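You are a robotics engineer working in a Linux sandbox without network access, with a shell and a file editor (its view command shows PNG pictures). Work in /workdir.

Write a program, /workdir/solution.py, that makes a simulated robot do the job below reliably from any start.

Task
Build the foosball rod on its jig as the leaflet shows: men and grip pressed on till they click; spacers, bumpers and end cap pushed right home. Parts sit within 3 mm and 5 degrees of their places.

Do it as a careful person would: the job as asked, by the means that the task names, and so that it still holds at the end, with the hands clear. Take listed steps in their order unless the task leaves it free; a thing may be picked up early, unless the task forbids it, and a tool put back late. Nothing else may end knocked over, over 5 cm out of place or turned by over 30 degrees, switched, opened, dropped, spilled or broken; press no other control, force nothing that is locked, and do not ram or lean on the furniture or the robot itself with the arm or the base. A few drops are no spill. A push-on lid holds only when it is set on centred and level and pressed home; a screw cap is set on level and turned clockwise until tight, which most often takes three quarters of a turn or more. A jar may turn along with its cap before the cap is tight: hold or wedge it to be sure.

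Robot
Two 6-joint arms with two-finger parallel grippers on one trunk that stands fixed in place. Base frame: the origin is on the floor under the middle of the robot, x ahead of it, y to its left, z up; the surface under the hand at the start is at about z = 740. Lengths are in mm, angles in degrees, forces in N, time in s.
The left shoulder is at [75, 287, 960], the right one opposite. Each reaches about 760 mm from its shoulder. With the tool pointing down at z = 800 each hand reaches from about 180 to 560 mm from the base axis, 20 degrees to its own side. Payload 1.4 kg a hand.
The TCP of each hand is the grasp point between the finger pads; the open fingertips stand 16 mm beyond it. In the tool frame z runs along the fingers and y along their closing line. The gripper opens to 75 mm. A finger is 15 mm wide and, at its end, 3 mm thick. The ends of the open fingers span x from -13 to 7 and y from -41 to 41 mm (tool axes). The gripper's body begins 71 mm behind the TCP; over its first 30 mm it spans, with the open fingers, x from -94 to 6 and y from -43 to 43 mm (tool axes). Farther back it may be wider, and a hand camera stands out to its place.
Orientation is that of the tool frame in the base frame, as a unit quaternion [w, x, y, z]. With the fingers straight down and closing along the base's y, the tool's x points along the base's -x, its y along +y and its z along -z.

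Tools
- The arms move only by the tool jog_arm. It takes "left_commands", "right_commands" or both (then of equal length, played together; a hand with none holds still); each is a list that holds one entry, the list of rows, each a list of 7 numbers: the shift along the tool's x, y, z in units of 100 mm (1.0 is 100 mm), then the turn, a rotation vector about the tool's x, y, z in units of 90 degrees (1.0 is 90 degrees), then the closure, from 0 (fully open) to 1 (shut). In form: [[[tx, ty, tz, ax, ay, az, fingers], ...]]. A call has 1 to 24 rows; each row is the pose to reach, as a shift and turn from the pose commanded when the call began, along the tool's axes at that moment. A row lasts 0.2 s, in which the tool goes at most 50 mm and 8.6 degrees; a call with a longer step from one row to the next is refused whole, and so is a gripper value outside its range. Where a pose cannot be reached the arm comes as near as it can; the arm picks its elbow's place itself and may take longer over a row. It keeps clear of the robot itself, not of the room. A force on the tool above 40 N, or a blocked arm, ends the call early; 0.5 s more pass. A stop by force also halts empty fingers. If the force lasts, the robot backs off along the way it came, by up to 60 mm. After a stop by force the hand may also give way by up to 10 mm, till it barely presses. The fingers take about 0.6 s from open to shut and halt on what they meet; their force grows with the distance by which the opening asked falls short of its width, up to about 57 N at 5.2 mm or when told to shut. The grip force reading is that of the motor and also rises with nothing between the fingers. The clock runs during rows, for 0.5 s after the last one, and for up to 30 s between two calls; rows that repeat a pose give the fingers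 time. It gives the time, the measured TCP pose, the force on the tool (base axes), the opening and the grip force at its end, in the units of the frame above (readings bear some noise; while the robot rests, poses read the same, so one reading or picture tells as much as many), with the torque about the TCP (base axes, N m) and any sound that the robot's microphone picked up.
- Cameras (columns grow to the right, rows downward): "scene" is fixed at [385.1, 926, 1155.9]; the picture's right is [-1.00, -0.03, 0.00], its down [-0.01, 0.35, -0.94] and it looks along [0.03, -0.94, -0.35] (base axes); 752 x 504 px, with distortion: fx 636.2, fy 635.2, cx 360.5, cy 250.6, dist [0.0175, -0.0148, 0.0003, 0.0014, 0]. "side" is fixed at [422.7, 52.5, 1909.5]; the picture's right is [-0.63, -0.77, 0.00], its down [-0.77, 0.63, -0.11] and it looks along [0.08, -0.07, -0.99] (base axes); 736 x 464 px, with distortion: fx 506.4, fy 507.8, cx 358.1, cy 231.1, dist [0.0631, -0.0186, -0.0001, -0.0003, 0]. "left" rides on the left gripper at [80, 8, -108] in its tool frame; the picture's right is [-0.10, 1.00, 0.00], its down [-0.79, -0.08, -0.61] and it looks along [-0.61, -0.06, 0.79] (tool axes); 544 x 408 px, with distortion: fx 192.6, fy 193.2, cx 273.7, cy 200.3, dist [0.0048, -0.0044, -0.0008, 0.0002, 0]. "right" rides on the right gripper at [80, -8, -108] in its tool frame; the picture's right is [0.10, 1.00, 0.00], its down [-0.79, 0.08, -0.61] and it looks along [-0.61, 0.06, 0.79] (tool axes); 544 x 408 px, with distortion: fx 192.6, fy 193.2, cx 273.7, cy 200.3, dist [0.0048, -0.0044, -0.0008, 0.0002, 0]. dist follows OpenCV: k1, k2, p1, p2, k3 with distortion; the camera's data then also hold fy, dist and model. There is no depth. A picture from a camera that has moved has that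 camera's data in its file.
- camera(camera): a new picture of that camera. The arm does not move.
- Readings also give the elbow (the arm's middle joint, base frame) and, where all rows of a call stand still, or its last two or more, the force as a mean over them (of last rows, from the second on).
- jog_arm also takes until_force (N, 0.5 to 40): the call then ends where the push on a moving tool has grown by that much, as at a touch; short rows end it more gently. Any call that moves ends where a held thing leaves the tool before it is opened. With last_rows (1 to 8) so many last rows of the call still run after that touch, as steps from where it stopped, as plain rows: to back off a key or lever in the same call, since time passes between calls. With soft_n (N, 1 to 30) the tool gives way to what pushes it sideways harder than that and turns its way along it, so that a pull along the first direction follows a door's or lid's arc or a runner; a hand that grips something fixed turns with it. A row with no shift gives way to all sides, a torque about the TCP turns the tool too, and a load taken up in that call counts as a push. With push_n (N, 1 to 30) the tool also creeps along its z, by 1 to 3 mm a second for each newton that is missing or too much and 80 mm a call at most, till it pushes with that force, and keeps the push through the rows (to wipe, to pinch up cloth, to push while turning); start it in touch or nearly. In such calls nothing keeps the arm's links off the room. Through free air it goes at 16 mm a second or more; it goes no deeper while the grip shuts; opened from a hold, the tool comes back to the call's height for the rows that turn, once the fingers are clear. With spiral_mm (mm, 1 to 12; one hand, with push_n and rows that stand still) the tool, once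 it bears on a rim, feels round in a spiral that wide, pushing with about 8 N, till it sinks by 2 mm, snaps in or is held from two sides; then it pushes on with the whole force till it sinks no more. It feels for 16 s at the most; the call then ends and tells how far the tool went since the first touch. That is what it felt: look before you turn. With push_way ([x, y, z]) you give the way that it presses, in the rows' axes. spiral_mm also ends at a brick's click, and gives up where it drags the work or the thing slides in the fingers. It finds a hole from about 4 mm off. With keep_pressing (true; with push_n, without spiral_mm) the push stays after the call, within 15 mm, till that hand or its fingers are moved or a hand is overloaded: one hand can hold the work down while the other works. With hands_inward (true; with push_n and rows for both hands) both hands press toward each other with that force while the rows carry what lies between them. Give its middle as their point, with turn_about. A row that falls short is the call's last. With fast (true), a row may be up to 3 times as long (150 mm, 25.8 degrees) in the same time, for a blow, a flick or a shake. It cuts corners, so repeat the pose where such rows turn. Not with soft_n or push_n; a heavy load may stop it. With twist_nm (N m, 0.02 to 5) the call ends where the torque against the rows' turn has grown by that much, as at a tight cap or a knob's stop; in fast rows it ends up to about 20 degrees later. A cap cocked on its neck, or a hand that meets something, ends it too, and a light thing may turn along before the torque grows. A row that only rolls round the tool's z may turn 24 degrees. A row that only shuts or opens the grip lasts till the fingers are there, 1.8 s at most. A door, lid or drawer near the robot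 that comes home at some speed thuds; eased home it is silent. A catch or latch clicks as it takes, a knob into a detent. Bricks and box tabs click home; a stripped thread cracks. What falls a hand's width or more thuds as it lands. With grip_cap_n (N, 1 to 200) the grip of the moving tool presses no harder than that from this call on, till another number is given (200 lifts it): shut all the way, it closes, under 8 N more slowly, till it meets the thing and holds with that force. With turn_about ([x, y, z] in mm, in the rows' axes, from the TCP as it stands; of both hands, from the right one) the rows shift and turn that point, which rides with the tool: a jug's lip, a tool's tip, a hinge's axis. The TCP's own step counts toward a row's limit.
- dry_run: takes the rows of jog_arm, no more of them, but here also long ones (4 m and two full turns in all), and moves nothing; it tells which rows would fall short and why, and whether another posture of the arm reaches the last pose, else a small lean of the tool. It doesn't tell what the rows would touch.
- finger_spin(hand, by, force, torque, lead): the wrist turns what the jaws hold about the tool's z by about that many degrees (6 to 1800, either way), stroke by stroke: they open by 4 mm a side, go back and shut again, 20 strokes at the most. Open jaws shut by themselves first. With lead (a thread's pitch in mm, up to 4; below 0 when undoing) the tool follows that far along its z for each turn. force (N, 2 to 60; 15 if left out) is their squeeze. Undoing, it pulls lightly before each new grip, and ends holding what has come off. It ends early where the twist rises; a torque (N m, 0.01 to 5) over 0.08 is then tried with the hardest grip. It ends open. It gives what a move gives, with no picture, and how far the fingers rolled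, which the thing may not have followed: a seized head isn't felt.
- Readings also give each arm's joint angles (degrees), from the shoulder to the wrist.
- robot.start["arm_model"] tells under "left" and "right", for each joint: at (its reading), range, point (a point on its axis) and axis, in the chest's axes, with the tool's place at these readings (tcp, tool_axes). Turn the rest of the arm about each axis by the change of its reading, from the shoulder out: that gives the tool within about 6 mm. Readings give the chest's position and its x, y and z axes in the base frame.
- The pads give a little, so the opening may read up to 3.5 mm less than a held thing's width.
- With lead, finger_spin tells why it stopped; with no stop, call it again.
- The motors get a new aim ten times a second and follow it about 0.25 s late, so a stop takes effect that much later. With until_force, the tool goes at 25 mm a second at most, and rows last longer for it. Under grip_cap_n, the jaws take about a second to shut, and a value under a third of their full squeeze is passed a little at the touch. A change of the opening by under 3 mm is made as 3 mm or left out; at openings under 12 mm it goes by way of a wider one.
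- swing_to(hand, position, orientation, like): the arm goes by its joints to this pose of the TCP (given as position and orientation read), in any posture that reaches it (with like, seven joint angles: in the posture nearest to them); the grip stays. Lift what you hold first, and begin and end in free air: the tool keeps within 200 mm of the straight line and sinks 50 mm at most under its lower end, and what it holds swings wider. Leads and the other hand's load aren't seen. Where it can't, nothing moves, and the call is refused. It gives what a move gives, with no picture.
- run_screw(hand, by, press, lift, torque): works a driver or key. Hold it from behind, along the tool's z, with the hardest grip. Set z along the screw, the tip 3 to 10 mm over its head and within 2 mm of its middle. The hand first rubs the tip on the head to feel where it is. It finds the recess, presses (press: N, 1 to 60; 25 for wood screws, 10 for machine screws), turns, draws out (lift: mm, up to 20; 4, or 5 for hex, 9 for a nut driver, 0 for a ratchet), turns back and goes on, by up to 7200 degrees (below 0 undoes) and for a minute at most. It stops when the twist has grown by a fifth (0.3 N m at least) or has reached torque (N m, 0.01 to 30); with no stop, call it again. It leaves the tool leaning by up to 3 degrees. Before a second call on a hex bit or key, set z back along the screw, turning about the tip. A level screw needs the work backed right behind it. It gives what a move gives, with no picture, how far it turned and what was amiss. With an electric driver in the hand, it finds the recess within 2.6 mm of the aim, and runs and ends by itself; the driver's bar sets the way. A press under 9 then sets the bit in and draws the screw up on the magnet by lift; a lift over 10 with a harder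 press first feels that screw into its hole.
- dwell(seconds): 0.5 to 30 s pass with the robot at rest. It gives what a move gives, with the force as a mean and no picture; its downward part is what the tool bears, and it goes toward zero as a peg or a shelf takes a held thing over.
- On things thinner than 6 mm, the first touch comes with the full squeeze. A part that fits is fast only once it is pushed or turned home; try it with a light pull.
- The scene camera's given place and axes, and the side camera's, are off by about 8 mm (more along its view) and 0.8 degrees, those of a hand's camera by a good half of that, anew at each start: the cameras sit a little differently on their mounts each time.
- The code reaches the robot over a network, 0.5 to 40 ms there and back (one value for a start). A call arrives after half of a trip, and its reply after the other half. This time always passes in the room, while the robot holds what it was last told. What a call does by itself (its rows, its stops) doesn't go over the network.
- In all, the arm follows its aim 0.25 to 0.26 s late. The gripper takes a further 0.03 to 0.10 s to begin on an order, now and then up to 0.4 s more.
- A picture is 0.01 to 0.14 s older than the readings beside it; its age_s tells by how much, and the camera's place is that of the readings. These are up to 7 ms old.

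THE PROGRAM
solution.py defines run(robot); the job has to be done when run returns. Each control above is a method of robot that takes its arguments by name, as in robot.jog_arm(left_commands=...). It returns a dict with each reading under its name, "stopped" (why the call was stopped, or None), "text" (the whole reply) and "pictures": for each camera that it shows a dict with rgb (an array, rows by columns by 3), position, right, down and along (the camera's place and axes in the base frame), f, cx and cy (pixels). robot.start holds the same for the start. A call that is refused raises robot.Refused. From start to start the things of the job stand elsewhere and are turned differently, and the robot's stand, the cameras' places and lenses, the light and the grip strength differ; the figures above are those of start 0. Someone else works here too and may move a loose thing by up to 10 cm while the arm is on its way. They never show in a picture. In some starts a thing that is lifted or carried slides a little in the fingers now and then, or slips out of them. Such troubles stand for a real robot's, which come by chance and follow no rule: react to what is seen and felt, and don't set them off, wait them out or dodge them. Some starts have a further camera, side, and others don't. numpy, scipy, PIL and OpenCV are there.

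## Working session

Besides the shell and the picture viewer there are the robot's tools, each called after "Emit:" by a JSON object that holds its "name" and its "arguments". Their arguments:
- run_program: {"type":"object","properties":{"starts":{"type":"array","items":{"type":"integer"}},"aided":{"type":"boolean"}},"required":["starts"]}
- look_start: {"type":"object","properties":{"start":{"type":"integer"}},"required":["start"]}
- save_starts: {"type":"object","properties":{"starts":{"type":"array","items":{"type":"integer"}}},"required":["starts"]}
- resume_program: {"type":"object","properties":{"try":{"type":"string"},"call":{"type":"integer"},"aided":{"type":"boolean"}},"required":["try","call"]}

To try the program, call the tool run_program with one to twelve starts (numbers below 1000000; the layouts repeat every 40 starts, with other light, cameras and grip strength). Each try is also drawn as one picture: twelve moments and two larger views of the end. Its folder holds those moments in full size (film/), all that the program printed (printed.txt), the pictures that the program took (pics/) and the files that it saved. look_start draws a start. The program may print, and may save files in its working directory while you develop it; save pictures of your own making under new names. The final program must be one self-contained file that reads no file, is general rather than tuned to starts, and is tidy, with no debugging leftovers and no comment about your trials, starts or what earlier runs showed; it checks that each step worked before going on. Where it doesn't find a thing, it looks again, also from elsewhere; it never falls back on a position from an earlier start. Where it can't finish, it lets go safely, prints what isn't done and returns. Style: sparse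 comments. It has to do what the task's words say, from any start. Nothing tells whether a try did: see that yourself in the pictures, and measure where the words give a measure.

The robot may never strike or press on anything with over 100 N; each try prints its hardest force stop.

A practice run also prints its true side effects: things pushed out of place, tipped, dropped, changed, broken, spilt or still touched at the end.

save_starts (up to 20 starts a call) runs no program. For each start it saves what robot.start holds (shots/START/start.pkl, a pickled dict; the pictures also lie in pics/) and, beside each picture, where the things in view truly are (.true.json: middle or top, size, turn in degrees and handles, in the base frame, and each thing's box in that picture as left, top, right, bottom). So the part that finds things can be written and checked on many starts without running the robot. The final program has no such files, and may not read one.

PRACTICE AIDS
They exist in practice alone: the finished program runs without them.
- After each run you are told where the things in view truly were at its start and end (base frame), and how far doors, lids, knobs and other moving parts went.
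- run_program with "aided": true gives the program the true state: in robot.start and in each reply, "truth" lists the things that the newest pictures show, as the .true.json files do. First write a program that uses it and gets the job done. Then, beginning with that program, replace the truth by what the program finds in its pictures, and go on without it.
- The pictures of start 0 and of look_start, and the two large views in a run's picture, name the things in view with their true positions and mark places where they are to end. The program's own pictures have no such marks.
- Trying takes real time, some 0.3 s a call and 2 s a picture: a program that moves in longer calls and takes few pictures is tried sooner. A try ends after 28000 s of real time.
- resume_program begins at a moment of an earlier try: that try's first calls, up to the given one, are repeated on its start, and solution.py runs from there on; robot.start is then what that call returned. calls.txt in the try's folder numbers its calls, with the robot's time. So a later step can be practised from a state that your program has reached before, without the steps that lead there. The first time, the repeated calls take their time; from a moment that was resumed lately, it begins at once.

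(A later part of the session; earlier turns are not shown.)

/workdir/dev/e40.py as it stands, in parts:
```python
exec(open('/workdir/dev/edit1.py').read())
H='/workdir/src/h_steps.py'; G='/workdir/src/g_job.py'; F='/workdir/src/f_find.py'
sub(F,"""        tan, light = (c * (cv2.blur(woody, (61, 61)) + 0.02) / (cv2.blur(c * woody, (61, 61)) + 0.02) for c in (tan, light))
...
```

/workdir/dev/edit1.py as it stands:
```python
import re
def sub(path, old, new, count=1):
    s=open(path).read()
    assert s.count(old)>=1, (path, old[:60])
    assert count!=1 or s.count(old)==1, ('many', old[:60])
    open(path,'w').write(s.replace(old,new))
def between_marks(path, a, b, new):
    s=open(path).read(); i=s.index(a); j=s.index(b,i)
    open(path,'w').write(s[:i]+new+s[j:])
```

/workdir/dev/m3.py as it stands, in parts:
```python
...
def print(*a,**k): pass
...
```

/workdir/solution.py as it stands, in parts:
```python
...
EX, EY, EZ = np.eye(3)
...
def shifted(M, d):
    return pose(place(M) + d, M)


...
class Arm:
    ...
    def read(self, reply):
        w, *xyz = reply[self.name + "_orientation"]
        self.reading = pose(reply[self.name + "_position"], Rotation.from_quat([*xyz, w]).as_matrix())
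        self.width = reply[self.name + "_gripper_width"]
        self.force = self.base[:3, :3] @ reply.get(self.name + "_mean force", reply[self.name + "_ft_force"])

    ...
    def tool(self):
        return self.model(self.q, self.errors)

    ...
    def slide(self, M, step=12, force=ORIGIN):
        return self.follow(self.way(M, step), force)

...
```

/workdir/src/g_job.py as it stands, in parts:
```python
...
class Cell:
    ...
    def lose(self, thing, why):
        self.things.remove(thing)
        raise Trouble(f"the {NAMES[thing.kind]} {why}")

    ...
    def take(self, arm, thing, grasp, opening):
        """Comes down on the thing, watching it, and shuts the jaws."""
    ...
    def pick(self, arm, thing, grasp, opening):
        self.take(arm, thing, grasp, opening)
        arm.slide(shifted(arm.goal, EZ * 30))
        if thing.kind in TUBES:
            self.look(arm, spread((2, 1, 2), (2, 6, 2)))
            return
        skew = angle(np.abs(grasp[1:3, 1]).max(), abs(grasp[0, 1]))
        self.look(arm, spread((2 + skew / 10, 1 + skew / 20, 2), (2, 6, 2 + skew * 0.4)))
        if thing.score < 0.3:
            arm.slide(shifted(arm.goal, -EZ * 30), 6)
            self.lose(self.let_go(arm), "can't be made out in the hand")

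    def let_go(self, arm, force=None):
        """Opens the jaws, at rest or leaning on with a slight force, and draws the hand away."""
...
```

```bash
cd /workdir && cat src/h_steps.py
```

```text
# ---------------------------------------------------------------- the steps

SEATS = pose(np.c_[0 * NESTS, NESTS, 0 * NESTS + AXIS])
ROD_SEAT = pose([0, 0, AXIS])
ROLLS = np.arange(-10, 66, 5.0)
PUSH = {"spacer": 6, "bumper": 14, "cap": 17, "grip": 30}
FLEX = 0.47  # mm a newton by which the readings run ahead of a tool that pushes


class Job(Cell):

    # -------- laying a thing where it can be taken better

    def shell_spots(self, thing):
        """Free places on the table, with the shell level or else aslant, and the cost of fitting it from each."""
        G, middle = GRASPS[thing.kind], MIDDLES[thing.kind]
        relief = Relief([*self.bodies([thing]), (ROD, ROD_SEAT)])
        x, y, yaw = grid((-150, -135, -120, -80), np.arange(-440, 441, 20), (0, -20, 20, -45, 45, -75, 75, -110, 110, -145, 145, 180)).T
        spots = pose(np.c_[x, y, 0 * x + 7 - middle[2]], rz(yaw))
        feet = carry(spots, np.r_[thing.shape.hull[::3], thing.shape.middles])
        free = (relief.clearance(feet * [1, 1, 0], 8) > -0.5) & (feet[..., 0].min(1) > TABLE_EDGE + 18)
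        spots, yaw, tools = spots[free], yaw[free], G.tools[G.final & (G.openings > 40)]
        seats = SEATS[self.free_seats(thing.kind) or [2]]
        onward = np.min([(access(a, spots[:, None] @ tools, relief, 44) + access(a, seats[:, None] @ tools, BARE, 38).min(0)).min(1)
                         for a in self.arms], 0)
        cost = np.minimum(onward, 6) + np.abs(yaw) / 200 + norm(place(spots) - place(thing.pose), axis=1) / 2000
        order = np.argsort(cost)
        best = np.r_[order[:200], order[200::5]]
        options = [(spots[best], cost[best])]
        for roll, pitch in ((0, 0), (45, 0), (-45, 0), *((0, s * a) for a in (12, 25, 40, 55, 70) for s in (1, -1))):
            M = spots[best[::2]] @ twist(np.r_[ORIGIN, roll, pitch, 0], [HEAD if pitch > 0 else FOOT, 0, middle[2]])
            lift = 4 - carry(M, thing.shape.hull)[..., 2].min(1)
            options.append((shifted(M, np.outer(lift, EZ)), cost[best[::2]] + 2 + abs(roll + pitch) / 30))
        return [np.concatenate(column) for column in zip(*options)]

    def tube_spots(self, thing, in_hand, s):
        """Ways to stand the tube in a free cradle, or to lay it on the table, on that side."""
        relief, shape = self.relief(thing), thing.shape
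        yaw, lean = grid((-90, 0, 90), np.arange(-40, 53, 15 if abs(in_hand[1, 2]) > 0.7 else 2)).T
        R = rz(yaw) @ ry(-lean) @ DOWN @ pose(R=in_hand)
        slope = np.degrees(np.arcsin(np.abs(R[:, 2, 2]).clip(0, 1)))
        askew = np.minimum(slope, 90 - slope)
        rests = -carry(R, shape.hull)[..., 2].min(1)
        heights = np.maximum(rests, 1 - carry(R @ inv(in_hand), finger_points(40))[..., 2].min(1))
        # Laid on its side, it may roll.
        costs = 1 + 0.5 * (slope < 45) + askew / 8 + (heights - rests) / 3
        some, options = np.flatnonzero((askew < 2) | (lean % 10 == 0)), []
        for x, y in grid((-165, -135), np.arange(-60, 320, 40) * s):
            if relief.clearance(np.array([[x, y, 0]]), int(shape.half) + 30) > -0.5:
                options += [(shifted(R[k], [x, y, heights[k]]), costs[k] - y * s / 1000) for k in some]
        for x, y, z in [CRADLES[kind] for kind in (("spacer", "bumper") if shape.bore else (thing.kind,))]:
            if relief.clearance(np.array([[x, y * s, 18]]), 18) > -0.5:
                options += [(shifted(M, [x, y * s, z]), 0) for M in R[(slope < 2) & (np.abs(R[:, 1, 2]) > 0.9)]]
        return np.array([M for M, _ in options]).reshape(-1, 4, 4), np.array([cost for _, cost in options])

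    def best_spot(self, arm, thing, in_hand, s, relief, spots=None):
        """Where to put the thing, held like that, and the cost."""
        spots, cost = self.tube_spots(thing, in_hand, s) if thing.kind in TUBES else spots or self.shell_spots(thing)
        if not len(spots):
            return None, np.inf
        cost = cost + access(arm, spots @ inv(in_hand), relief, 40)
        return spots[cost.argmin()], cost.min()

    def restage(self, thing, s=1):
        G, relief, options = GRASPS[thing.kind], self.relief(thing), []
        spots = None if thing.kind in TUBES else self.shell_spots(thing)
        for arm in self.arms:
            picks = self.picks(arm, thing)
            for k in np.argsort(picks)[:min(80, np.isfinite(picks).sum())]:
                if all(picks[k] < cost - 0.5 for cost, _, _ in options):
                    in_hand = as_gripped(thing.kind, inv(G.tools[k]))
                    options.append((picks[k] + self.best_spot(arm, thing, in_hand, s, relief, spots)[1], arm, k))
        cost, arm, k = min(options, key=lambda o: o[0], default=(np.inf, None, None))
        if not np.isfinite(cost):
            return self.shove(thing)
        print(f"restage {thing.kind} at {place(thing.pose).round()} {arm.name} grasp {k} cost {cost:.1f}")  #D
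        self.pick(arm, thing, G.tools[k], G.openings[k])
        self.set_aside(arm, s)

    def shoves(self, thing):
        """Ways to push the thing over the table, best first: cost, point, direction and length."""
        G, relief, floor, options = GRASPS[thing.kind], self.relief(thing), self.relief(thing, self.rod), []
        edges = carry(thing.pose, thing.shape.points) - thing.middle
        for heading, aside, length in itertools.product(range(0, 360, 30), (0, -25, 25), (25, 50, 75)):
            way, across = rz(heading)[:3, :2].T
            met = edges[np.abs(edges @ across - aside) < 3] @ way
            rolling = norm(np.cross(way, thing.pose[:3, 2])) * (thing.kind in TUBES and abs(thing.pose[2, 2]) < 0.7)
            # What rolls is pushed only along its axis or inward, away from the table's edges.
            if not len(met) or rolling > 0.4 and (way[0] < -0.1 or way[1] * np.sign(thing.middle[1]) > 0.1):
                continue
            point = thing.middle * [1, 1, 0] + way * met.min() + across * aside
            poses = pushed(thing.pose, thing.middle, point, way, length)
            swept = carry(poses, thing.shape.hull)
            if floor.clearance(swept, 0).min() > -2 and swept[-1, :, 0].min() > TABLE_EDGE + 25 and np.abs(swept[-1, :, 1]).max() < 585:
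                cost = min((access(arm, poses[-1] @ G.tools, relief, G.openings) + G.costs).min() for arm in self.arms)
                options.append((min(cost, 9 + way[0]) + length / 80 + 2 * rolling, point, way, length))
        return sorted(options, key=lambda o: o[0])

    def meets_rod(self, tools, shift):
        """Whether the shut hand would meet the rod when shifted like that from each pose."""
        poses = inv(self.rod.pose) @ shifted(tools, np.linspace(ORIGIN, shift, 7)[:, None])
        x, y, z = np.moveaxis(carry(poses, np.r_[finger_points(0)[1::2], body_points(0)[::2]]), -1, 0)
        return ((np.hypot(x, z) < 11) & (np.abs(y) < ROD_END + 3)).any((0, 2))

    def shove(self, thing):
        """Pushes a thing that the jaws can't get at, with the shut fingertips, toward where they can."""
        around, floor = self.relief(), self.relief(thing, self.rod)
        lean, yaw, roll = grid(np.arange(0, 64, 6), np.arange(-90, 91, 15), np.arange(0, 360, 45)).T
        tips = rz(yaw) @ ry(-lean) @ DOWN @ rz(roll) @ pose([-0.4, 0, -16])
        tips = shifted(tips, np.outer(thing.middle[2] / 2 - 2 - carry(tips, finger_points(0))[..., 2].min(1), EZ))
        for _, point, way, length in self.shoves(thing):
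            options, clear = [], ~self.meets_rod(shifted(tips, point), way * length)
            for arm, room in itertools.product(self.arms, (7, 15, 25)):
                starts, ends = shifted(tips, point - way * room), shifted(tips, point + way * length)
                costs = np.where(clear, access(arm, starts, around, 0) + lean / 60 + room / 20, np.inf)
                for k in np.argsort(costs)[:min(8, np.isfinite(costs).sum())]:
                    turns = np.where(clear, norm(gap(tips, tips[k])[:, 3:], axis=1), np.inf)
                    onward = access(arm, ends[turns < 25], floor, 0) + turns[turns < 25] / 40
                    options.append((costs[k] + onward.min(), arm, starts[k], ends[turns < 25][onward.argmin()]))
            cost, arm, start, end = min(options, key=lambda o: o[0], default=[np.inf] * 4)
            if cost < 6:
                break
        else:
            self.lose(thing, "lies where it can't be taken")
        print(f"shove {thing.kind} at {place(thing.pose).round()} {point.round()} {way.round(1)} {length} {arm.name} {gap(end, start).round()} {cost:.1f}")  #D
        if "plan" in dir(self): return self.plan(thing, pushed(thing.pose, thing.middle, point, way, length)[-1])  #D
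        self.travel(arm, shifted(start, EZ * 30), 0)
        self.look(arm)
        settle({arm: start}, 1.5, 3)
        arm.slide(end, 4)
        arm.stay()
        arm.slide(shifted(start, EZ * 12), 8)
        self.things.remove(thing)
        self.setbacks += 1
        self.take_stock()

    def set_aside(self, arm, s):
        """Puts the held thing down in the best place, or if there is none, back where it was taken."""
        spot, cost = self.best_spot(arm, arm.held, arm.in_hand, s, self.relief(arm.held))
        if not np.isfinite(cost):
            spot = arm.source @ arm.in_hand
            spot = shifted(spot, EZ * max(0, -carry(spot, arm.held.shape.hull)[:, 2].min()))
            self.setbacks += 1
        print("    stage at", place(spot), rotvec(spot).round(), cost)  #D
        self.put_down(arm, spot)

    # -------- shells

    def free_seats(self, kind):
        taken = [t.pose[1, 3] for t in self.things if t.kind == kind and t.fitted]
        return [j for j, y in enumerate(NESTS) if all(abs(y - other) > 50 for other in taken)]

    def fit_shell(self, kind):
        """Fits the shell that costs least, or else lays one where it can be taken for fitting."""
        G, free, shells = GRASPS[kind], self.free_seats(kind), self.loose(kind)
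        if not shells:
            raise Trouble(f"a {NAMES[kind]} wasn't found")
        picks = {(t, arm): self.picks(arm, t) for t in shells for arm in self.arms}
        fits = {arm: np.where(G.final, access(arm, SEATS[free][:, None] @ G.tools, BARE, 38), np.inf) for arm in self.arms}
        table = np.array([np.min([(picks[t, arm] + fits[arm]).min(1) for arm in self.arms], 0) for t in shells])
        rows, columns = linear_sum_assignment(np.minimum(table, 4))
        i, j = min(zip(rows, columns), key=lambda pair: table[pair])
        if table[i, j] >= 4:
            return self.restage(min(shells, key=lambda t: min(picks[t, arm].min() for arm in self.arms)))
        thing = shells[i]
        arm = min(self.arms, key=lambda a: (picks[thing, a] + fits[a][j]).min())
        k = (picks[thing, arm] + fits[arm][j]).argmin()
        print(f"{kind} at {place(thing.pose)[:2].round()} {angle(*thing.pose[:2, 0]):.0f} {arm.name} grasp {k} -> {free[j]}")  #D
        self.pick(arm, thing, G.tools[k], G.openings[k])
        self.seat_shell(arm, SEATS[free[j]])

    def seat_shell(self, arm, seat):
        thing, plain = arm.held, arm.held.kind == "plain"
        self.travel(arm, shifted(seat @ inv(arm.in_hand), EZ * 22))
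        self.look(arm, SLIP)
        out, across, bias = arm.outward, np.cross(EZ, arm.outward), 0.0
        for attempt in range(4):
            if not np.isfinite(access(arm, (seat @ inv(arm.in_hand))[None], BARE, 38)[0]):
                raise Trouble(f"the {NAMES[thing.kind]} sits badly in the hand")
            # A soft arm that bears down creeps outward, so the shell starts short of its place and is swept over it.
            start = shifted(seat, across * bias - out * (1.5 + 0.7 * attempt))
            self.hover(arm, shifted(start, EZ * (7 if plain else 9)))
            tool, t = start @ inv(arm.in_hand), np.arange(18)
            way = arm.way(tool, 2.5)
            wobble = np.outer(sin(t * 72) * np.minimum(t, 17 - t).clip(0, 2) * (1 + 0.2 * attempt), across)
            sweep = shifted(tool, np.outer(np.minimum(t / 15, 1) * (4.5 + attempt), out))
            arm.follow([*way, *sweep], np.outer(np.r_[np.zeros(len(way)), np.full(18, 1.5)], -EZ),
                       np.r_[np.zeros((len(way), 6)), arm.inch(wobble)])
            self.look(arm)
            miss = gap(thing.pose, seat)
            print("    down", miss.round(1), arm.force.round(1))  #D
            if in_nest(miss, 0) if plain else miss[2] < 2.6 + 0.5 * attempt and self.snap(arm):
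                break
            bias = np.clip(bias - 0.6 * miss[:3] @ across, -3, 3)
        else:
            raise Trouble(f"the {NAMES[thing.kind]} doesn't go home")
        self.let_go(arm)
        thing.fitted, thing.pose = not plain, seat
        view = self.look(arm)
        if plain:
            self.refind(thing, view, spread(1.5, 2))
            miss = gap(thing.pose, seat)
            print("    left at", miss.round(1))  #D
            if not in_nest(miss, 0.2 * self.leeway):
                raise Trouble("a plain shell isn't down in its nest")
            thing.fitted, thing.pose = True, shifted(seat, miss[:3].clip(-0.8, 0.8) * [1, 1, 0])

    def hover(self, arm, goal):
        """Brings the held shell to the goal, by sight."""
        arm.slide(goal @ inv(arm.in_hand), 6)
        for _ in range(3):
            settle({arm: goal @ inv(arm.in_hand)}, (0.7, 0.7, 2.5), 4)
            self.look(arm)
            print("    over", gap(arm.held.pose, goal).round(1))  #D
            if norm(gap(arm.held.pose, goal)[:2]) < 1:
                return

    def snap(self, arm):
        """Presses in harder and harder strokes, partly along the fingers to spare the wrist, till the halves click."""
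        way = arm.goal[:3, 2] * [0.5, 0.5, 0] - EZ
        for peak in (19, 25, 31):
            stroke = np.r_[np.arange(2.5, peak, 2.5), [peak] * 4, np.arange(peak - 6, 1, -6), 1, 1]
            reply = arm.follow([arm.goal] * len(stroke), np.outer(stroke, way))
            print("    press", peak, arm.force.round(1))  #D
            self.still_held(arm)
            if clicked(reply) or reply["stopped"]:
                break
        return clicked(reply)

    # -------- the rod

    def rod_grasp(self, arm):
        y, lean, tilt, side = grid(np.r_[180, 330:450:20], np.arange(0, 76, 5), (-30, -15, 0, 15), (1, -1)).T
        grasps = pose(np.outer(y * arm.s, EY), ry(-lean) @ rz(90 * arm.s * side) @ DOWN @ ry(tilt)) @ pose([0, 0, -3])
        relief = Relief([(JIG, np.eye(4)), *(t.body for t in self.things)])
        cost = sum(access(arm, M @ grasps, relief, 34) for M in (self.rod.pose, ROD_SEAT))
        cost += (lean + np.abs(tilt)) / 60 + 0.4 * (y > 180) + np.where(side < 0, 0.3, 0.6 * (y > 340))
        print("rod grasp", arm.name, [v[cost.argmin()] for v in (y, lean, tilt, side, cost)])  #D
        if not np.isfinite(cost.min()):
            raise Trouble("the rod is out of reach")
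        return grasps[cost.argmin()]

    def spot_rod(self, views, slack):
        """Sees where the rod is: across by its edges, along by its pins or men. Returns how far that is from its seat."""
< truncated lines 247-365 >
... arm in self.arms for view in self.views_of(arm, (0, 150 * arm.s, AXIS), 170)], 3)
        if rod.score < 0.25 or not rod_is_in(miss, 0 if self.laden else 2 + 0.2 * self.leeway):
            raise Trouble("the rod isn't down in its place")
        rod.fitted, rod.shape, rod.pose = True, ROD, shifted(ROD_SEAT, EY * miss[1].clip(-0.8, 0.8))
        self.checked = len(self.undone()) == 1

    def release_rod(self):
        for arm in self.arms:
            arm.stay()
            arm.held, arm.load = None, 0
        move({arm: arm.goal for arm in self.arms})
        grip(self.arms, 34)
        move({arm: arm.goal @ pose([0, 0, -35]) for arm in self.arms}, 8)

    # -------- rings, cap and grip

    def threading(self, arm, kind, in_hand, start):
        """The best roll of the hand about the rod for taking a tube, held like that, on from start, and the cost."""
        ys = np.array([start, HOMES[kind] if goes_home(kind, in_hand) else ROD_END - 45])
        tools = on_rod(arm.s, ys[:, None], ROLLS) @ inv(in_hand)
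        cost = access(arm, tools, BARE, 36).sum(0) + np.abs(ROLLS) / 60
        cost += np.maximum(min(PUSH[kind], 26) - arm.strength(tools[1], EY), 0) / 4
        return ROLLS[cost.argmin()], cost.min()

    def fit_tube(self, kind, arm):
        """Puts a tube on that arm's end of the rod, or else lays it where it can be taken for that."""
        G, s = GRASPS[kind], arm.s
        thing = min(self.loose(kind), key=lambda t: norm(place(t.pose) - [-100, 400 * s, 0]) - 300 * t.threaded(s), default=None)
        if thing is None:
            raise Trouble(f"a {NAMES[kind]} wasn't found")
        if thing.threaded(s):
            y = abs(thing.pose[1, 3])
            options = [(*self.threading(arm, kind, inv(G.tools[k]), y), k) for k in range(0, len(G.tools), 96)
                       if G.final[k] and goes_home(kind, inv(G.tools[k]))]
            roll, _, k = min(options, key=lambda o: o[1] + G.costs[o[2]] / 2)
            thing.pose = on_rod(s, y, roll)
            self.take(arm, thing, G.tools[k], G.openings[k])
        else:
            picks = np.where(G.final, self.picks(arm, thing), np.inf)
            start = ROD_END + thing.shape.half + 25
            options = [(*self.threading(arm, kind, as_gripped(kind, inv(G.tools[k])), start), k) for k in np.argsort(picks)[:24]]
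            roll, cost, k = min(options, key=lambda o: o[1] + picks[o[2]])
            if cost + picks[k] > 6:
                return self.restage(thing, s)
            print(f"{kind} at {place(thing.pose).round()} {thing.pose[:3, 2].round(2)} {arm.name} grasp {k} cost {cost:.1f}")  #D
            # The rod's end alone doesn't tell its distance, so the hand first sights the jig from there.
            self.travel(arm, shifted(on_rod(s, start - 195, roll), EZ * 55) @ inv(as_gripped(kind, inv(G.tools[k]))), G.openings[k])
            shot = arm.view(), arm.q, arm.width
            self.pick(arm, thing, G.tools[k], G.openings[k])
            arm.locate(*shot, self.bodies(self.loose()), [])
            roll = self.thread(arm)
        home = goes_home(kind, arm.in_hand)
        done = self.drive(arm, HOMES[kind] if home else ROD_END - 40, home)
        y = max(s * carry(arm.tool, place(arm.in_hand))[1], HOMES[kind])
        if thing.shape.bore and y > ROD_END - 10:
            arm.slide(shifted(arm.goal, s * EY * 45), 6)
            raise Trouble(f"the {NAMES[kind]} sticks on the rod's end")
        self.let_go(arm, -s * EY * 0.6)
        thing.pose = on_rod(s, y, roll)
        self.refind(thing, self.look(arm), spread((0.5, 4, 0.5), 1))
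        y = s * thing.pose[1, 3]
        print("    left at", place(thing.pose).round(1), done)  #D
        thing.fitted = done and abs(y - HOMES[kind] + 1) < 3.4 + 0.3 * self.leeway
        thing.pose = on_rod(s, y, 0)
        self.setbacks += home and not thing.fitted

    def line_up(self, arm, goal):
        """Brings the held tube's mouth to where it is at the goal. Returns the tool's pose for that, and the mouth in the hand."""
        thing, front = arm.held, EZ * arm.held.shape.half
        for _ in range(3):
            settle({arm: goal @ inv(arm.in_hand)}, (0.7, 1.5, 0.7), 3, carry(arm.in_hand, front))
            self.look(arm)
            miss = carry(thing.pose, front) - carry(goal, front)
            print("    before", miss.round(1), thing.pose[:3, 2].round(2))  #D
            if norm(miss[::2]) < 0.9:
                break
        return goal @ inv(arm.in_hand), carry(arm.in_hand, front)

    def tap(self, arm, touching):
        """Sets the held tube's mouth on the rod's end, as in that pose, and works it on. Returns where it bore if it didn't go."""
        thing, s, t = arm.held, arm.s, np.arange(16)
        tool, mouth = self.line_up(arm, touching @ pose([0, 0, -4]))
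        print("    TRUE", place(thing.pose), true_of(arm, thing.kind, place(thing.pose)))  #D
        for stage in range(3):
            landed = (t > 4) | (stage > 0)
            shifts = np.c_[1.5 * sin(t * 72) * landed, 1.5 * sin(t * 96) * landed, np.where(landed, 10, 2 * t + 2)]
            forces = np.interp(16 * stage + t, (10, 15, 31, 47), (0, 2.5, 5.5, 9)).clip(0, PUSH[thing.kind] - 2.5)
            arm.follow([tool] * 16, np.outer(forces, -s * EY), arm.inch(shifts @ touching[:3, :3].T, mouth))
            self.still_held(arm)
            depth = ROD_END - s * carry(arm.tool, mouth)[1] - FLEX * max(s * arm.force[1], 0)
            print("    enter", forces[-1], round(depth, 1), arm.force, arm.width, true_of(arm, thing.kind, place(thing.pose)))  #D
            if depth > min(thing.shape.half + 5, 13):
                arm.stay()
                return None
            if stage == 0:
                bore = carry(arm.tool, mouth)
                print("    bore", carry(inv(on_rod(s, ROD_END, 0)), bore).round(1), carry(inv(touching), bore).round(1))  #D
        arm.follow([tool, *arm.way(shifted(tool, s * EY * (4 + depth)), 4)], s * EY * depth / 4)
        return bore

    def approach(self, arm):
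        """Brings the held tube before the rod's end. Returns the hand's roll and the tube's pose when it touches."""
        thing = arm.held
        roll, cost = self.threading(arm, thing.kind, arm.in_hand, ROD_END + thing.shape.half + 25)
        if abs(arm.in_hand[1, 2]) > 0.7 or not np.isfinite(cost):
            raise Trouble(f"the {NAMES[thing.kind]} sits badly in the hand")
        touching = on_rod(arm.s, ROD_END + thing.shape.half, roll)
        self.travel(arm, touching @ pose([0, 0, -22]) @ inv(arm.in_hand))
        return roll, touching

    def thread(self, arm):
        """Feels the held tube onto the rod's end, each time where that is now likeliest to be. Returns the hand's roll."""
        thing, planned, doubt = arm.held, None, 0
        spots, front = grid(np.arange(-9, 9.1, 0.5), np.arange(-6, 6.1, 0.5)), EZ * thing.shape.half
        for _ in range(20):
            if planned is None or norm(gap(arm.in_hand, planned)) > 8:
                (roll, touching), planned = self.approach(arm), arm.in_hand
                # A sheen makes a tube look farther than it is, so it may also still sit as it was grasped.
                sheen, drift = carry(inv(arm.in_hand) @ arm.grasped, front)[:2], np.zeros(2)
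                hope = sum(weight / (1 + norm((spots + shift - [0.5, 0]) / [thing.shape.half / 40 + 4, 3], axis=1) ** 2) ** 2.5
                           for weight, shift in ((1, 0), (0.6, sheen)))
            else:
                aim = spots[hope.argmax()]
                print("TAP", aim, drift.round(1))  #D
                bore = self.tap(arm, touching @ pose([*(aim - drift), 0]))
                if bore is None:
                    print("RESULT", carry(inv(touching), carry(arm.tool @ arm.in_hand, EZ * thing.shape.half)).round(1), True)  #D
                    return roll
                bore = carry(inv(touching), bore)[:2]
                hope *= 1 - 0.9 * np.exp(-0.5 * (norm(spots - bore, axis=1) / 1.45) ** 2)
                drift = np.clip(drift + 0.5 * (bore - aim), -3, 3)
            view = self.look(arm, SLIP)
            doubt += 0 if thing.shape.bore else self.backwardness(arm, view)
            if doubt > 0.075:
                arm.in_hand = arm.taken = as_gripped(thing.kind, arm.in_hand @ rx(180))
                raise Trouble(f"the {NAMES[thing.kind]} is the wrong way round")
        raise Trouble(f"the {NAMES[thing.kind]} doesn't go on the rod")

    def drive(self, arm, end, firmly):
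        """Pushes the held tube along the rod to the end, and firmly against it. Tells whether that went as it should."""
        kind, s, centre = arm.held.kind, arm.s, place(arm.in_hand)
        # The rod guides the tube, so the hand keeps its own line and holds a ring loosely enough to let it right itself.
        line, push, stroke = shifted(arm.tool, -EY * carry(arm.tool, centre)[1]), 0.0, 12
        squeeze = 10 if kind == "spacer" else SQUEEZE[kind]

        def left():
            return s * carry(arm.tool, centre)[1] - end + FLEX * max(s * arm.force[1], 0)

        for _ in range(45):
            before = left()
            most = min(9 if before > 15 and kind != "grip" else PUSH[kind], arm.strength(arm.tool, EY))
            if before < (-12 if firmly else 5):
                break
            stroke = min(stroke, max(before, 5))
            goal = shifted(line, EY * (carry(arm.tool, centre)[1] - s * stroke))
            way, wobble = [*arm.way(goal, 8), goal], 0
            if push > 2 and before > 12 and arm.held.shape.bore:
                # A ring that sticks on the way is cocked, and comes free when it is rocked round or else taken anew.
                t = np.arange(9) * 45
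                way[-1:] = [*twist(np.c_[np.zeros((9, 3)), cos(t), 0 * t, sin(t)] * 2.8, carry(goal, centre)) @ goal, goal]
            elif push > 2 and before > 12:
                way += [goal] * 3
                t = np.arange(len(way))[::-1]
                wobble = arm.inch(np.c_[sin(t * 90), 0 * t, sin(t * 120)] * 2, centre)
            # Leaning down a little keeps the men in their nests.
            reply = arm.follow(way, -push * (s * EY + 0.1 * EZ), wobble, grip_cap_n=max(squeeze, 2.2 * push))
            print("    drive", round(push, 1), round(stroke), round(left(), 1), gap(arm.tool, goal)[[0, 2, 3, 4, 5]].round(1), arm.force, arm.width, true_of(arm, kind, carry(arm.tool, centre)))  #D
            self.still_held(arm)
            if clicked(reply) or reply["stopped"]:
                break
            if before - left() > stroke / 2 and before > 6:
                push, stroke = min(max(s * arm.force[1] - 1, 0), most), min(2 * stroke, 45)
            elif push > most - 0.5:
                break
            elif kind == "grip" and before < 6 and push > most - 7:
                # Where the wrist can't keep up enough force, it can still give a short jab.
                push = max(most, 22)
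            else:
                push, stroke = min(push + 3, most), 8
        goal = shifted(line, EY * (carry(arm.tool, centre)[1] + s * FLEX * max(s * arm.force[1], 0)))
        arm.follow([goal] * 2, -s * EY * 2 * firmly)
        return firmly and (kind != "grip" or clicked(reply))

    # -------- the whole

    def steps(self):
        """The leaflet's steps, each as its name, a test of whether it is done, and a piece of work toward that."""
        def shells(kind):
            return f"the {kind} shells", lambda: not self.free_seats(kind), lambda: self.fit_shell(kind)

        def tube(kind, arm):
            return f"the {arm.name} {NAMES[kind]}", lambda: self.is_on(kind, arm), lambda: self.fit_tube(kind, arm)

        return [shells("plain"), ("the rod", lambda: self.rod.fitted, self.fit_rod), shells("striped"),
                *(tube(kind, arm) for kind in ("spacer", "bumper") for arm in self.arms), *(tube(ENDS[a.name], a) for a in self.arms),
                ("the last check", lambda: self.checked, self.check_seat)]

    def undone(self):
        return [(name, work) for name, done, work in self.steps() if not done()]

    def back_off(self):
        """After a trouble: puts down what is held and lifts the hands."""
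        if self.arms[0].held is self.rod:
            self.release_rod()
        for arm in self.arms:
            arm.stay()
            arm.follow([arm.goal] * 4)
            if arm.held and arm.width < 0.6 * arm.span:
                self.things.remove(arm.held)
                arm.held = None
            if arm.held:
                arm.held.pose = arm.tool @ arm.in_hand
                if arm.held.kind in TUBES and arm.held.threaded(arm.s):
                    self.let_go(arm)
                else:
                    self.set_aside(arm, arm.s)
            else:
                arm.grip(max(arm.opening, 40))
                arm.slide(shifted(arm.goal, upward(arm.goal) * 40))

    def finish(self):
        if self.undone():
            self.back_off()
        for arm in self.arms:
            self.park(arm)

    def build(self):
        self.survey()
        self.work()

    def work(self):
        upset, best = bool(self.missing()), 0
        for _ in range(80):
            if not self.undone():
                return
            checkpoint(self)  #D
            try:
                if upset:
                    self.back_off()
                    if self.setbacks > 1 and self.rod.fitted and not self.free_seats("striped"):
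                        self.check_seat()
                    self.take_stock()
                    upset = False
                self.undone()[0][1]()
            except (Trouble, self.robot.Refused) as trouble:
                print(f"Trouble with {self.undone()[0][0]}: {trouble}.")
                upset, self.setbacks = True, self.setbacks + 1
            count = sum(t.fitted for t in [self.rod, *self.things])
            if count > best:
                best, self.setbacks = count, 0
            if self.setbacks > 9:
                return


def clicked(reply):
    return any(line.startswith("heard") and ("snap" in line or "click" in line) for line in reply["text"].splitlines())


def in_nest(miss, slack):
    return norm(miss[:2]) < 4 and -2.5 < miss[2] < 1.6 + slack and norm(miss[3:5]) < 3.5 + slack and abs(miss[5]) < 4


def rod_is_in(miss, slack):
    x, y, z, tilt, roll, yaw = miss
    return max(abs(x) - 2.5, z + 4.2 * abs(tilt) - 2.3, 4.2 * abs(yaw) - 2.5) < slack and abs(y) < 3 and abs(roll) < 10


def goes_home(kind, in_hand):
    """Whether the hand, holding the tube like that, stays clear of the rod and the men all the way."""
    return not SHAPES[kind].bore or -6 < angle(*in_hand[::2, 2]) < 26


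def run(robot):
    job = Job(robot)
    for part in (job.build, job.finish):
        try:
            part()
        except (Trouble, robot.Refused) as trouble:
            print(f"Stopped: {trouble}.")
    checkpoint(job)  #D
    if job.undone():
        print("Not done:", ", ".join(name for name, _ in job.undone()))
```

```bash
cd /workdir && ls runs/039_start196 | head -30; head -c 1500 runs/039_start196/calls.txt; echo; cat dev/z_dev.py
```

```text
calls.txt
cp100.pkl
cp129.pkl
cp157.pkl
cp175.pkl
cp213.pkl
cp232.pkl
cp255.pkl
cp273.pkl
cp31.pkl
cp316.pkl
cp338.pkl
cp364.pkl
cp393.pkl
cp421.pkl
cp440.pkl
cp467.pkl
cp482.pkl
cp484.pkl
cp561.pkl
cp581.pkl
cp617.pkl
cp665.pkl
cp710.pkl
cp741.pkl
cp800.pkl
cp806.pkl
film
film.png
log.pkl
1 5.3 s jog_arm
2 8.8 s jog_arm
3 8.9 s camera
4 11.3 s jog_arm
5 11.3 s camera
6 13.5 s jog_arm
7 13.5 s camera
8 20.8 s jog_arm
9 20.9 s camera
10 23.7 s jog_arm
11 23.7 s camera
12 25.9 s jog_arm
13 25.9 s camera
14 46.1 s jog_arm
15 46.1 s camera
16 49.2 s jog_arm
17 49.3 s camera
18 52.2 s jog_arm
19 52.2 s camera
20 57.7 s jog_arm
21 57.7 s camera
22 61.4 s jog_arm
23 61.5 s camera
24 65.2 s jog_arm
25 65.2 s camera
26 69.5 s jog_arm
27 69.5 s camera
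28 73.2 s jog_arm
29 73.3 s camera
30 77.4 s jog_arm
31 77.4 s camera
32 90.7 s jog_arm
33 91.5 s jog_arm
34 93.0 s jog_arm
35 94.3 s jog_arm
36 95.1 s jog_arm
37 96.6 s jog_arm
38 100.6 s jog_arm
39 100.6 s camera
40 103.1 s jog_arm
41 103.2 s camera
42 105.4 s jog_arm
43 105.5 s camera
44 109.5 s jog_arm
45 109.6 s camera
46 112.1 s jog_arm
47 112.1 s camera
48 114.4 s jog_arm
49 114.5 s camera
50 119.8 s jog_arm
51 119.8 s camera
52 123.9 s jog_arm
53 123.9 s camera
54 128.0 s jog_arm
55 128.0 s camera
56 133.2 s jog_arm
57 133.2 s camera
58 135.8 s jog_arm
59 135.8 s camera
60 138.3 s jog_arm
61 138.3 s camera
62 141.8 s jog_arm
63 141.8 s camera
64 144.3 s jog_arm
65 144.4 s camera
66 146.9 s jog_arm
67 146.9 s camera
68 153.0 s jog_arm
69 153.0 s camera
70 157.1 s jog_arm
71 157.1 s camera
72 161.3 s jog_arm
73 161.3 s camera
74 166.1 s jog_arm
75 166.1 s camera
76 167.5 s jog_arm
77 167.5 s camera
78 168.6 s jog_arm
79 170.1 s jog_arm
80 171.6 s jog_arm
81 172.3 s jog_arm
82 173.6 s jog_arm
83 173.6 s camera
84 177.8


# ---- dev only: recorder and checkpoints
import pickle as _pk, time as _time, os as _os, traceback as _tb
np.set_printoptions(precision=2, suppress=True, linewidth=200)
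_print = print
_LOG = None
def print(*a, **k):
    global _LOG
    if _LOG is None: _LOG = open('log.txt', 'w')
    _print(*a, **k, file=_LOG, flush=True)
    if a and str(a[0]).startswith(('Trouble', 'Stopped', 'Not done', '== end', 'Traceback')): _print(*[str(x)[-300:] for x in a])
class Recorder:
    def __init__(self, robot):
        self._r, self.start, self.n, self.t = robot, robot.start, 0, 0
        self.Refused = robot.Refused
        self.f = open('log.pkl', 'wb'); _pk.dump(('start', {}, dict(robot.start)), self.f)
    def __getattr__(self, name):
        if name.startswith('_'): raise AttributeError(name)
        def call(**kw):
            self.n += 1
            r = getattr(self._r, name)(**kw)
            _pk.dump((name, kw, dict(r)), self.f); self.f.flush()
            self.t = r.get('time', self.t)
            for line in r['text'].split('\n'):
                if 'heard' in line: print('    HEARD', self.n, line[:120])
            if name == 'camera': print(f'    [pic {self.n}]', end='')
            return r
        return call
REC = None
class _P(_pk.Pickler):
    def persistent_id(self, o):
        if isinstance(o, Recorder): return 'robot'
        if isinstance(o, Shape): return ([k for k in SHAPES if SHAPES[k] is o] + ['rod'])[0]
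        if isinstance(o, type) and o.__name__ in ('Job', 'Arm', 'Thing', 'View'): return 'C' + o.__name__
class _U(_pk.Unpickler):
    def persistent_load(self, k):
        return REC if k == 'robot' else globals()[k[1:]] if k[0] == 'C' else SHAPES[k]
def checkpoint(job, _=None):
    if REC is None: return
    print(f'== checkpoint {REC.n} t={REC.t} cpu={_time.process_time():.0f}')
    with open(f'cp{REC.n}.pkl', 'wb') as f: _P(f).dump(job)
def restore(path):
    job = _U(open(path, 'rb')).load()
    for a in job.arms:
        if not hasattr(a, 'span'): a.span = 0
    if not hasattr(job, 'checked'): job.checked = False
    return job
_run = run
def run(robot):
    global REC
    REC = Recorder(robot)
    try:
        (globals().get('experiment') or _run)(REC)
    except Exception:
        print(_tb.format_exc()[-1500:])
    print(f'== end {REC.n} t={REC.t} cpu={_time.process_time():.0f}')
def true_of(arm, word, near=None):
    if 'truth' not in REC.start and not AIDED: return ''
    r = REC.camera(camera=arm.name)
    things = r.get('truth') or []
    if isinstance(things, dict): things = things.get('things', [])
    J = JIG_AT if JIG_AT is not None else place(inv(arm.base))
    return [(np.array(t['centre']) - J, t['tilt']) for t in things if word in t['name'] and (near is None or norm(np.array(t['centre']) - J - near) < 90)]
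AIDED, JIG_AT = False, None
```

```bash
cd /workdir && sed -n 245,368p src/h_steps.py
```

```text
    def spot_rod(self, views, slack):
        """Sees where the rod is: across by its edges, along by its pins or men. Returns how far that is from its seat."""
        rod, free, trials = self.rod, 0.6 if self.laden else 0.01, []
        near = spread((0.6, free, 0.6), (0.12, free, 0.12)) * slack ** 2
        for prior in (near, *(spread((far, far * free, 3), (0.6, 6 * free, far / 5)) for far in (10, 25))):
            fit = Fit(views, [rod.body], place(rod.pose), prior, self.bodies([rod]))
            M = fit.move @ rod.pose
            slide, roll, pins = (0, 0, 0) if self.laden else find_pins(views, M)
            if pins > 0.38:
                M = M @ pose(slide * EY, ry(roll * (abs(roll) > 35)))
            # The rod mirrors the wood, which blurs its edges, so its pins have a say too.
            trials.append((fit.score + 0.4 * max(pins - 0.3, 0) - 0.08 * bool(trials), M))
            print(f"    rod {fit.score:.2f} {fit.count} {fit.x.round(1)} pins {slide} {roll} {pins:.2f} at {gap(M, ROD_SEAT).round(1)}")  #D
            if trials[0][0] > 0.27:
                break
        rod.score, rod.pose = max(trials, key=lambda trial: trial[0])
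        return gap(rod.pose, ROD_SEAT)

    def look_at_rod(self, slack=1.0):
        views = [self.look(arm) for arm in self.arms]
        if self.arms[0].held:
            if min(arm.width for arm in self.arms) < 8:
                raise Trouble("the rod slipped out of a hand")
            poses = [arm.tool @ arm.taken for arm in self.arms]
            ys = [inv(arm.taken)[1, 3] for arm in self.arms]
            a, b = (carry(M, EY * y) for M, y in zip(poses, ys))
            y, x = unit(a - b), unit(np.cross(a - b, poses[0][:3, 2] + poses[1][:3, 2]))
            self.rod.pose = pose((a + b - y * sum(ys)) / 2, np.c_[x, y, np.cross(x, y)])
        miss = self.spot_rod(views, slack)
        for arm in self.arms:
            arm.in_hand = inv(arm.tool) @ self.rod.pose
        return miss

    def holding(self, M):
        """The poses of both hands that put the rod at M."""
        return {arm: M @ inv(arm.in_hand) for arm in self.arms}

    def bear(self, load):
        for arm in self.arms:
            arm.load = load

    def fit_rod(self):
        for thing in self.loose():
            x, y, _ = carry(thing.pose, thing.shape.hull).T
            if x.min() < 22 and x.max() > -22 and np.abs(y).min() < ROD_END + 70 and not self.laden:
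                return self.restage(thing, np.sign(y.mean()))
        grasps = {arm: self.rod_grasp(arm) for arm in self.arms}
        for arm, grasp in grasps.items():
            self.travel(arm, shifted(self.rod.pose @ grasp @ pose([0, 0, -25]), EZ * 25), 34)
        self.look_at_rod(2)
        move({arm: self.rod.pose @ grasp @ pose([0, 0, -22]) for arm, grasp in grasps.items()})
        self.look_at_rod()
        goals = {arm: self.rod.pose @ grasp for arm, grasp in grasps.items()}
        move(goals, 6)
        settle(goals, 1.2, 3)
        grip(self.arms, 0)
        print("    gripped", [(a.width, a.force) for a in self.arms])  #D
        if not all(11 < arm.width < 20 for arm in self.arms):
            raise Trouble("the jaws missed the rod")
        for arm in self.arms:
            arm.held, arm.span = self.rod, arm.width
            arm.in_hand = arm.taken = inv(arm.tool) @ self.rod.pose
        self.carry_rod(ROD_SEAT)
        for roll in (0, 0) if self.laden else (0, 8, -8, 0, 16, -16):
            if self.seat_rod(ROD_SEAT @ ry(roll)):
                self.release_rod()
                return self.check_seat()
        if not self.laden and all(np.isfinite(arm.strain(M)) for arm, M in self.holding(ROD_REST).items()):
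            self.carry_rod(ROD_REST)
            self.lower_rod(ROD_REST)
        raise Trouble("the rod doesn't go home")

    def carry_rod(self, M):
        """Lifts the rod and brings it over M."""
        self.bear(3.5 if self.laden else 2.5)
        here, height = self.rod.pose, max(self.rod.pose[2, 3] + 20, 80 - 15 * self.laden)
        move(self.holding(shifted(here, EZ * (height - here[2, 3]))), 10)
        move(self.holding(shifted(M, EZ * (height - M[2, 3]))), 12)
        self.look_at_rod(3)

    def lower_rod(self, M):
        """Brings the rod to just over M, by sight, and sets it down."""
        over = shifted(M, EZ * 10)
        self.bear(3.5 if self.laden else 2.5)
        move(self.holding(over), 6)
        for _ in range(3):
            settle(self.holding(over), (0.8, 1.2, 2), 3)
            self.look_at_rod()
            miss = gap(self.rod.pose, over)
            if abs(miss[0]) + 4.2 * abs(miss[5]) < 1.5 and abs(miss[1]) < 2:
                break
        move(self.holding(M), 2.5)
        self.bear(0.8)

    def seat_rod(self, seat):
        """Sets the rod down and draws it to and fro till its pins drop in. Tells whether they then hold it both ways."""
        self.lower_rod(seat)
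        goals, t, ends = self.holding(seat), np.arange(24), []
        shake = np.outer(1.5 * sin(t * 75), EX)
        for k in range(5):
            pull = np.outer(np.interp(t, (0, 21), (-0.5 * (k > 0), 1)) * 3.3 * (-1) ** k, EY)
            play({arm: arm.orders([M] * 24, pull) + arm.inch(shake) for arm, M in goals.items()})
            ends.append(np.mean([arm.tool[1, 3] - M[1, 3] for arm, M in goals.items()]))
            print("    drawn", round(ends[-1], 1), [(gap(a.tool, M)[:3].round(1), a.force) for a, M in goals.items()])  #D
            caught = k > 0 and abs(ends[-1] - ends[-2]) < 12.5 and abs(ends[-1] + ends[-2]) < 18
            if caught:
                break
        middle = shifted(seat, EY * np.mean(ends[-2:]) * caught)
        play({arm: arm.orders([M] * 6, np.outer(np.linspace(1, 0, 6), pull[-1])) for arm, M in self.holding(middle).items()})
        self.rod.pose = seat
        return caught

    def check_seat(self):
        """Sees from near by whether the rod, with all that is fixed on it, lies in its place."""
        rod = self.rod
        rod.fitted, rod.pose = False, shifted(ROD_SEAT, EZ * 0.5)
        if not self.free_seats("striped"):
            bodies = [(ROD, ROD_SEAT), *(t.body for t in self.things if t.fitted)]
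            rod.shape = Shape([(carry(inv(ROD_SEAT) @ M, part), material) for shape, M in bodies
                               for part, material in zip(shape.parts, shape.material)])
        miss = self.spot_rod([view for arm in self.arms for view in self.views_of(arm, (0, 150 * arm.s, AXIS), 170)], 3)
        if rod.score < 0.25 or not rod_is_in(miss, 0 if self.laden else 2 + 0.2 * self.leeway):
            raise Trouble("the rod isn't down in its place")
        rod.fitted, rod.shape, rod.pose = True, ROD, shifted(ROD_SEAT, EY * miss[1].clip(-0.8, 0.8))
```

```bash
cd /workdir && cat > dev/lift.py <<'EOF'
import pickle, sys, glob, numpy as np
from multiprocessing import Pool
def one(d):
    out=[]
    try: f=open(d+'/log.pkl','rb')
    except Exception: return out
    calls=[]
    while True:
        try: n,kw,r=pickle.load(f)
        except Exception: break
        r={k:v for k,v in r.items() if k!='pictures'}
        calls.append((n,kw,r))
    for i in range(1,len(calls)-2):
        n,kw,r=calls[i]
        if n!='jog_arm' or 'grip_cap_n' not in kw: continue
        hands=[h for h in('left','right') if h+'_commands' in kw]
        if len(hands)!=1: continue
        h=hands[0]; rows=kw[h+'_commands'][0]
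        if len(rows)!=1 or rows[0][6]<0.99: continue
        n2,kw2,r2=calls[i+1]
        if n2!='jog_arm' or 'grip_cap_n' in kw2 or calls[i+2][0]!='camera' or h+'_commands' not in kw2: continue
        if r[h+'_gripper_width']<6: continue
        out.append((round(r2[h+'_position'][2]-r[h+'_position'][2],1), d, i+1, h, r2[h+'_ft_force'], r2[h+'_gripper_width']))
    return out
if __name__=='__main__':
    dirs=sorted(glob.glob('runs/039_start*')+glob.glob('runs/038_start*'))
    with Pool(4) as p: res=sum(p.map(one,dirs),[])
    res.sort()
    print(len(res), np.percentile([r[0] for r in res],[0,1,5,25,50,75,100]))
    for r in res[:14]: print(r)
EOF
time python3 dev/lift.py
```

```text
478 [ 2.    26.331 28.3   29.525 30.3   31.2   33.8  ]
(2.0, 'runs/039_start196', 480, 'left', [8.0, 3.8, -22.5], 26.0)
(17.9, 'runs/038_start193', 426, 'right', [0.5, -0.8, -0.8], 0.0)
(21.7, 'runs/039_start198', 176, 'right', [-2.4, 0.5, -1.3], 29.4)
(21.9, 'runs/039_start204', 457, 'left', [-0.3, -0.3, -1.4], 25.2)
(26.1, 'runs/038_start193', 394, 'left', [-2.0, 3.3, 0.0], 29.2)
(26.4, 'runs/038_start213', 432, 'left', [-0.7, 0.6, -0.3], 28.9)
(26.8, 'runs/038_start192', 207, 'right', [-0.4, 0.2, -0.7], 29.2)
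(27.0, 'runs/038_start219', 686, 'right', [0.2, -0.2, -0.5], 29.2)
(27.0, 'runs/039_start194', 157, 'right', [1.4, -0.4, -1.0], 29.6)
(27.0, 'runs/039_start203', 35, 'left', [0.1, 0.5, -0.8], 29.1)
(27.0, 'runs/039_start203', 797, 'left', [-0.2, -0.1, -0.1], 22.3)
(27.2, 'runs/038_start193', 644, 'left', [0.3, 0.7, -0.6], 25.0)
(27.3, 'runs/039_start203', 220, 'left', [0.0, -0.2, -0.8], 28.8)
(27.3, 'runs/039_start204', 650, 'right', [-0.6, 0.2, -0.6], 29.0)
real	0m1.486s
user	0m0.590s
sys	0m1.580s
```

```bash
cd /workdir && python3 - <<'EOF'
exec(open('/workdir/dev/edit1.py').read())
sub('src/g_job.py', '''        self.take(arm, thing, grasp, opening)
        arm.slide(shifted(arm.goal, EZ * 30))
''', '''        self.take(arm, thing, grasp, opening)
        height = arm.tool[2, 3]
        arm.slide(shifted(arm.goal, EZ * 30))
        if arm.tool[2, 3] < height + 10:
            self.lose(self.let_go(arm), "doesn't come up")
''')
EOF
cat build.py; python3 build.py final; wc solution.py; python3 -m py_compile solution.py && echo ok; awk 'length>140' solution.py | wc -l; grep -n "print(" solution.py; grep -n "open(\|pickle\|truth\|#D\|checkpoint" solution.py; python3 -m pyflakes solution.py 2>&1 | head
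```

```text
import sys,glob,re
src=''.join(open(f).read() for f in sorted(glob.glob('/workdir/src/[a-y]_*.py')))
if sys.argv[1:]==['final']:
    src=''.join(l for l in src.splitlines(True) if not l.rstrip().endswith('#D'))
else:
    src+=open('/workdir/dev/z_dev.py').read()
    for f in sys.argv[1:]: src+='\n'+open(f).read()
compile(src,'solution.py','exec')
open('/workdir/solution.py','w').write(src); print(len(src.splitlines()),'lines')
2230 lines
  2230  15299 114857 solution.py
ok
0
2195:                print(f"Trouble with {self.undone()[0][0]}: {trouble}.")
2228:            print(f"Stopped: {trouble}.")
2230:        print("Not done:", ", ".join(name for name, _ in job.undone()))
python3.13: No module named pyflakes
```

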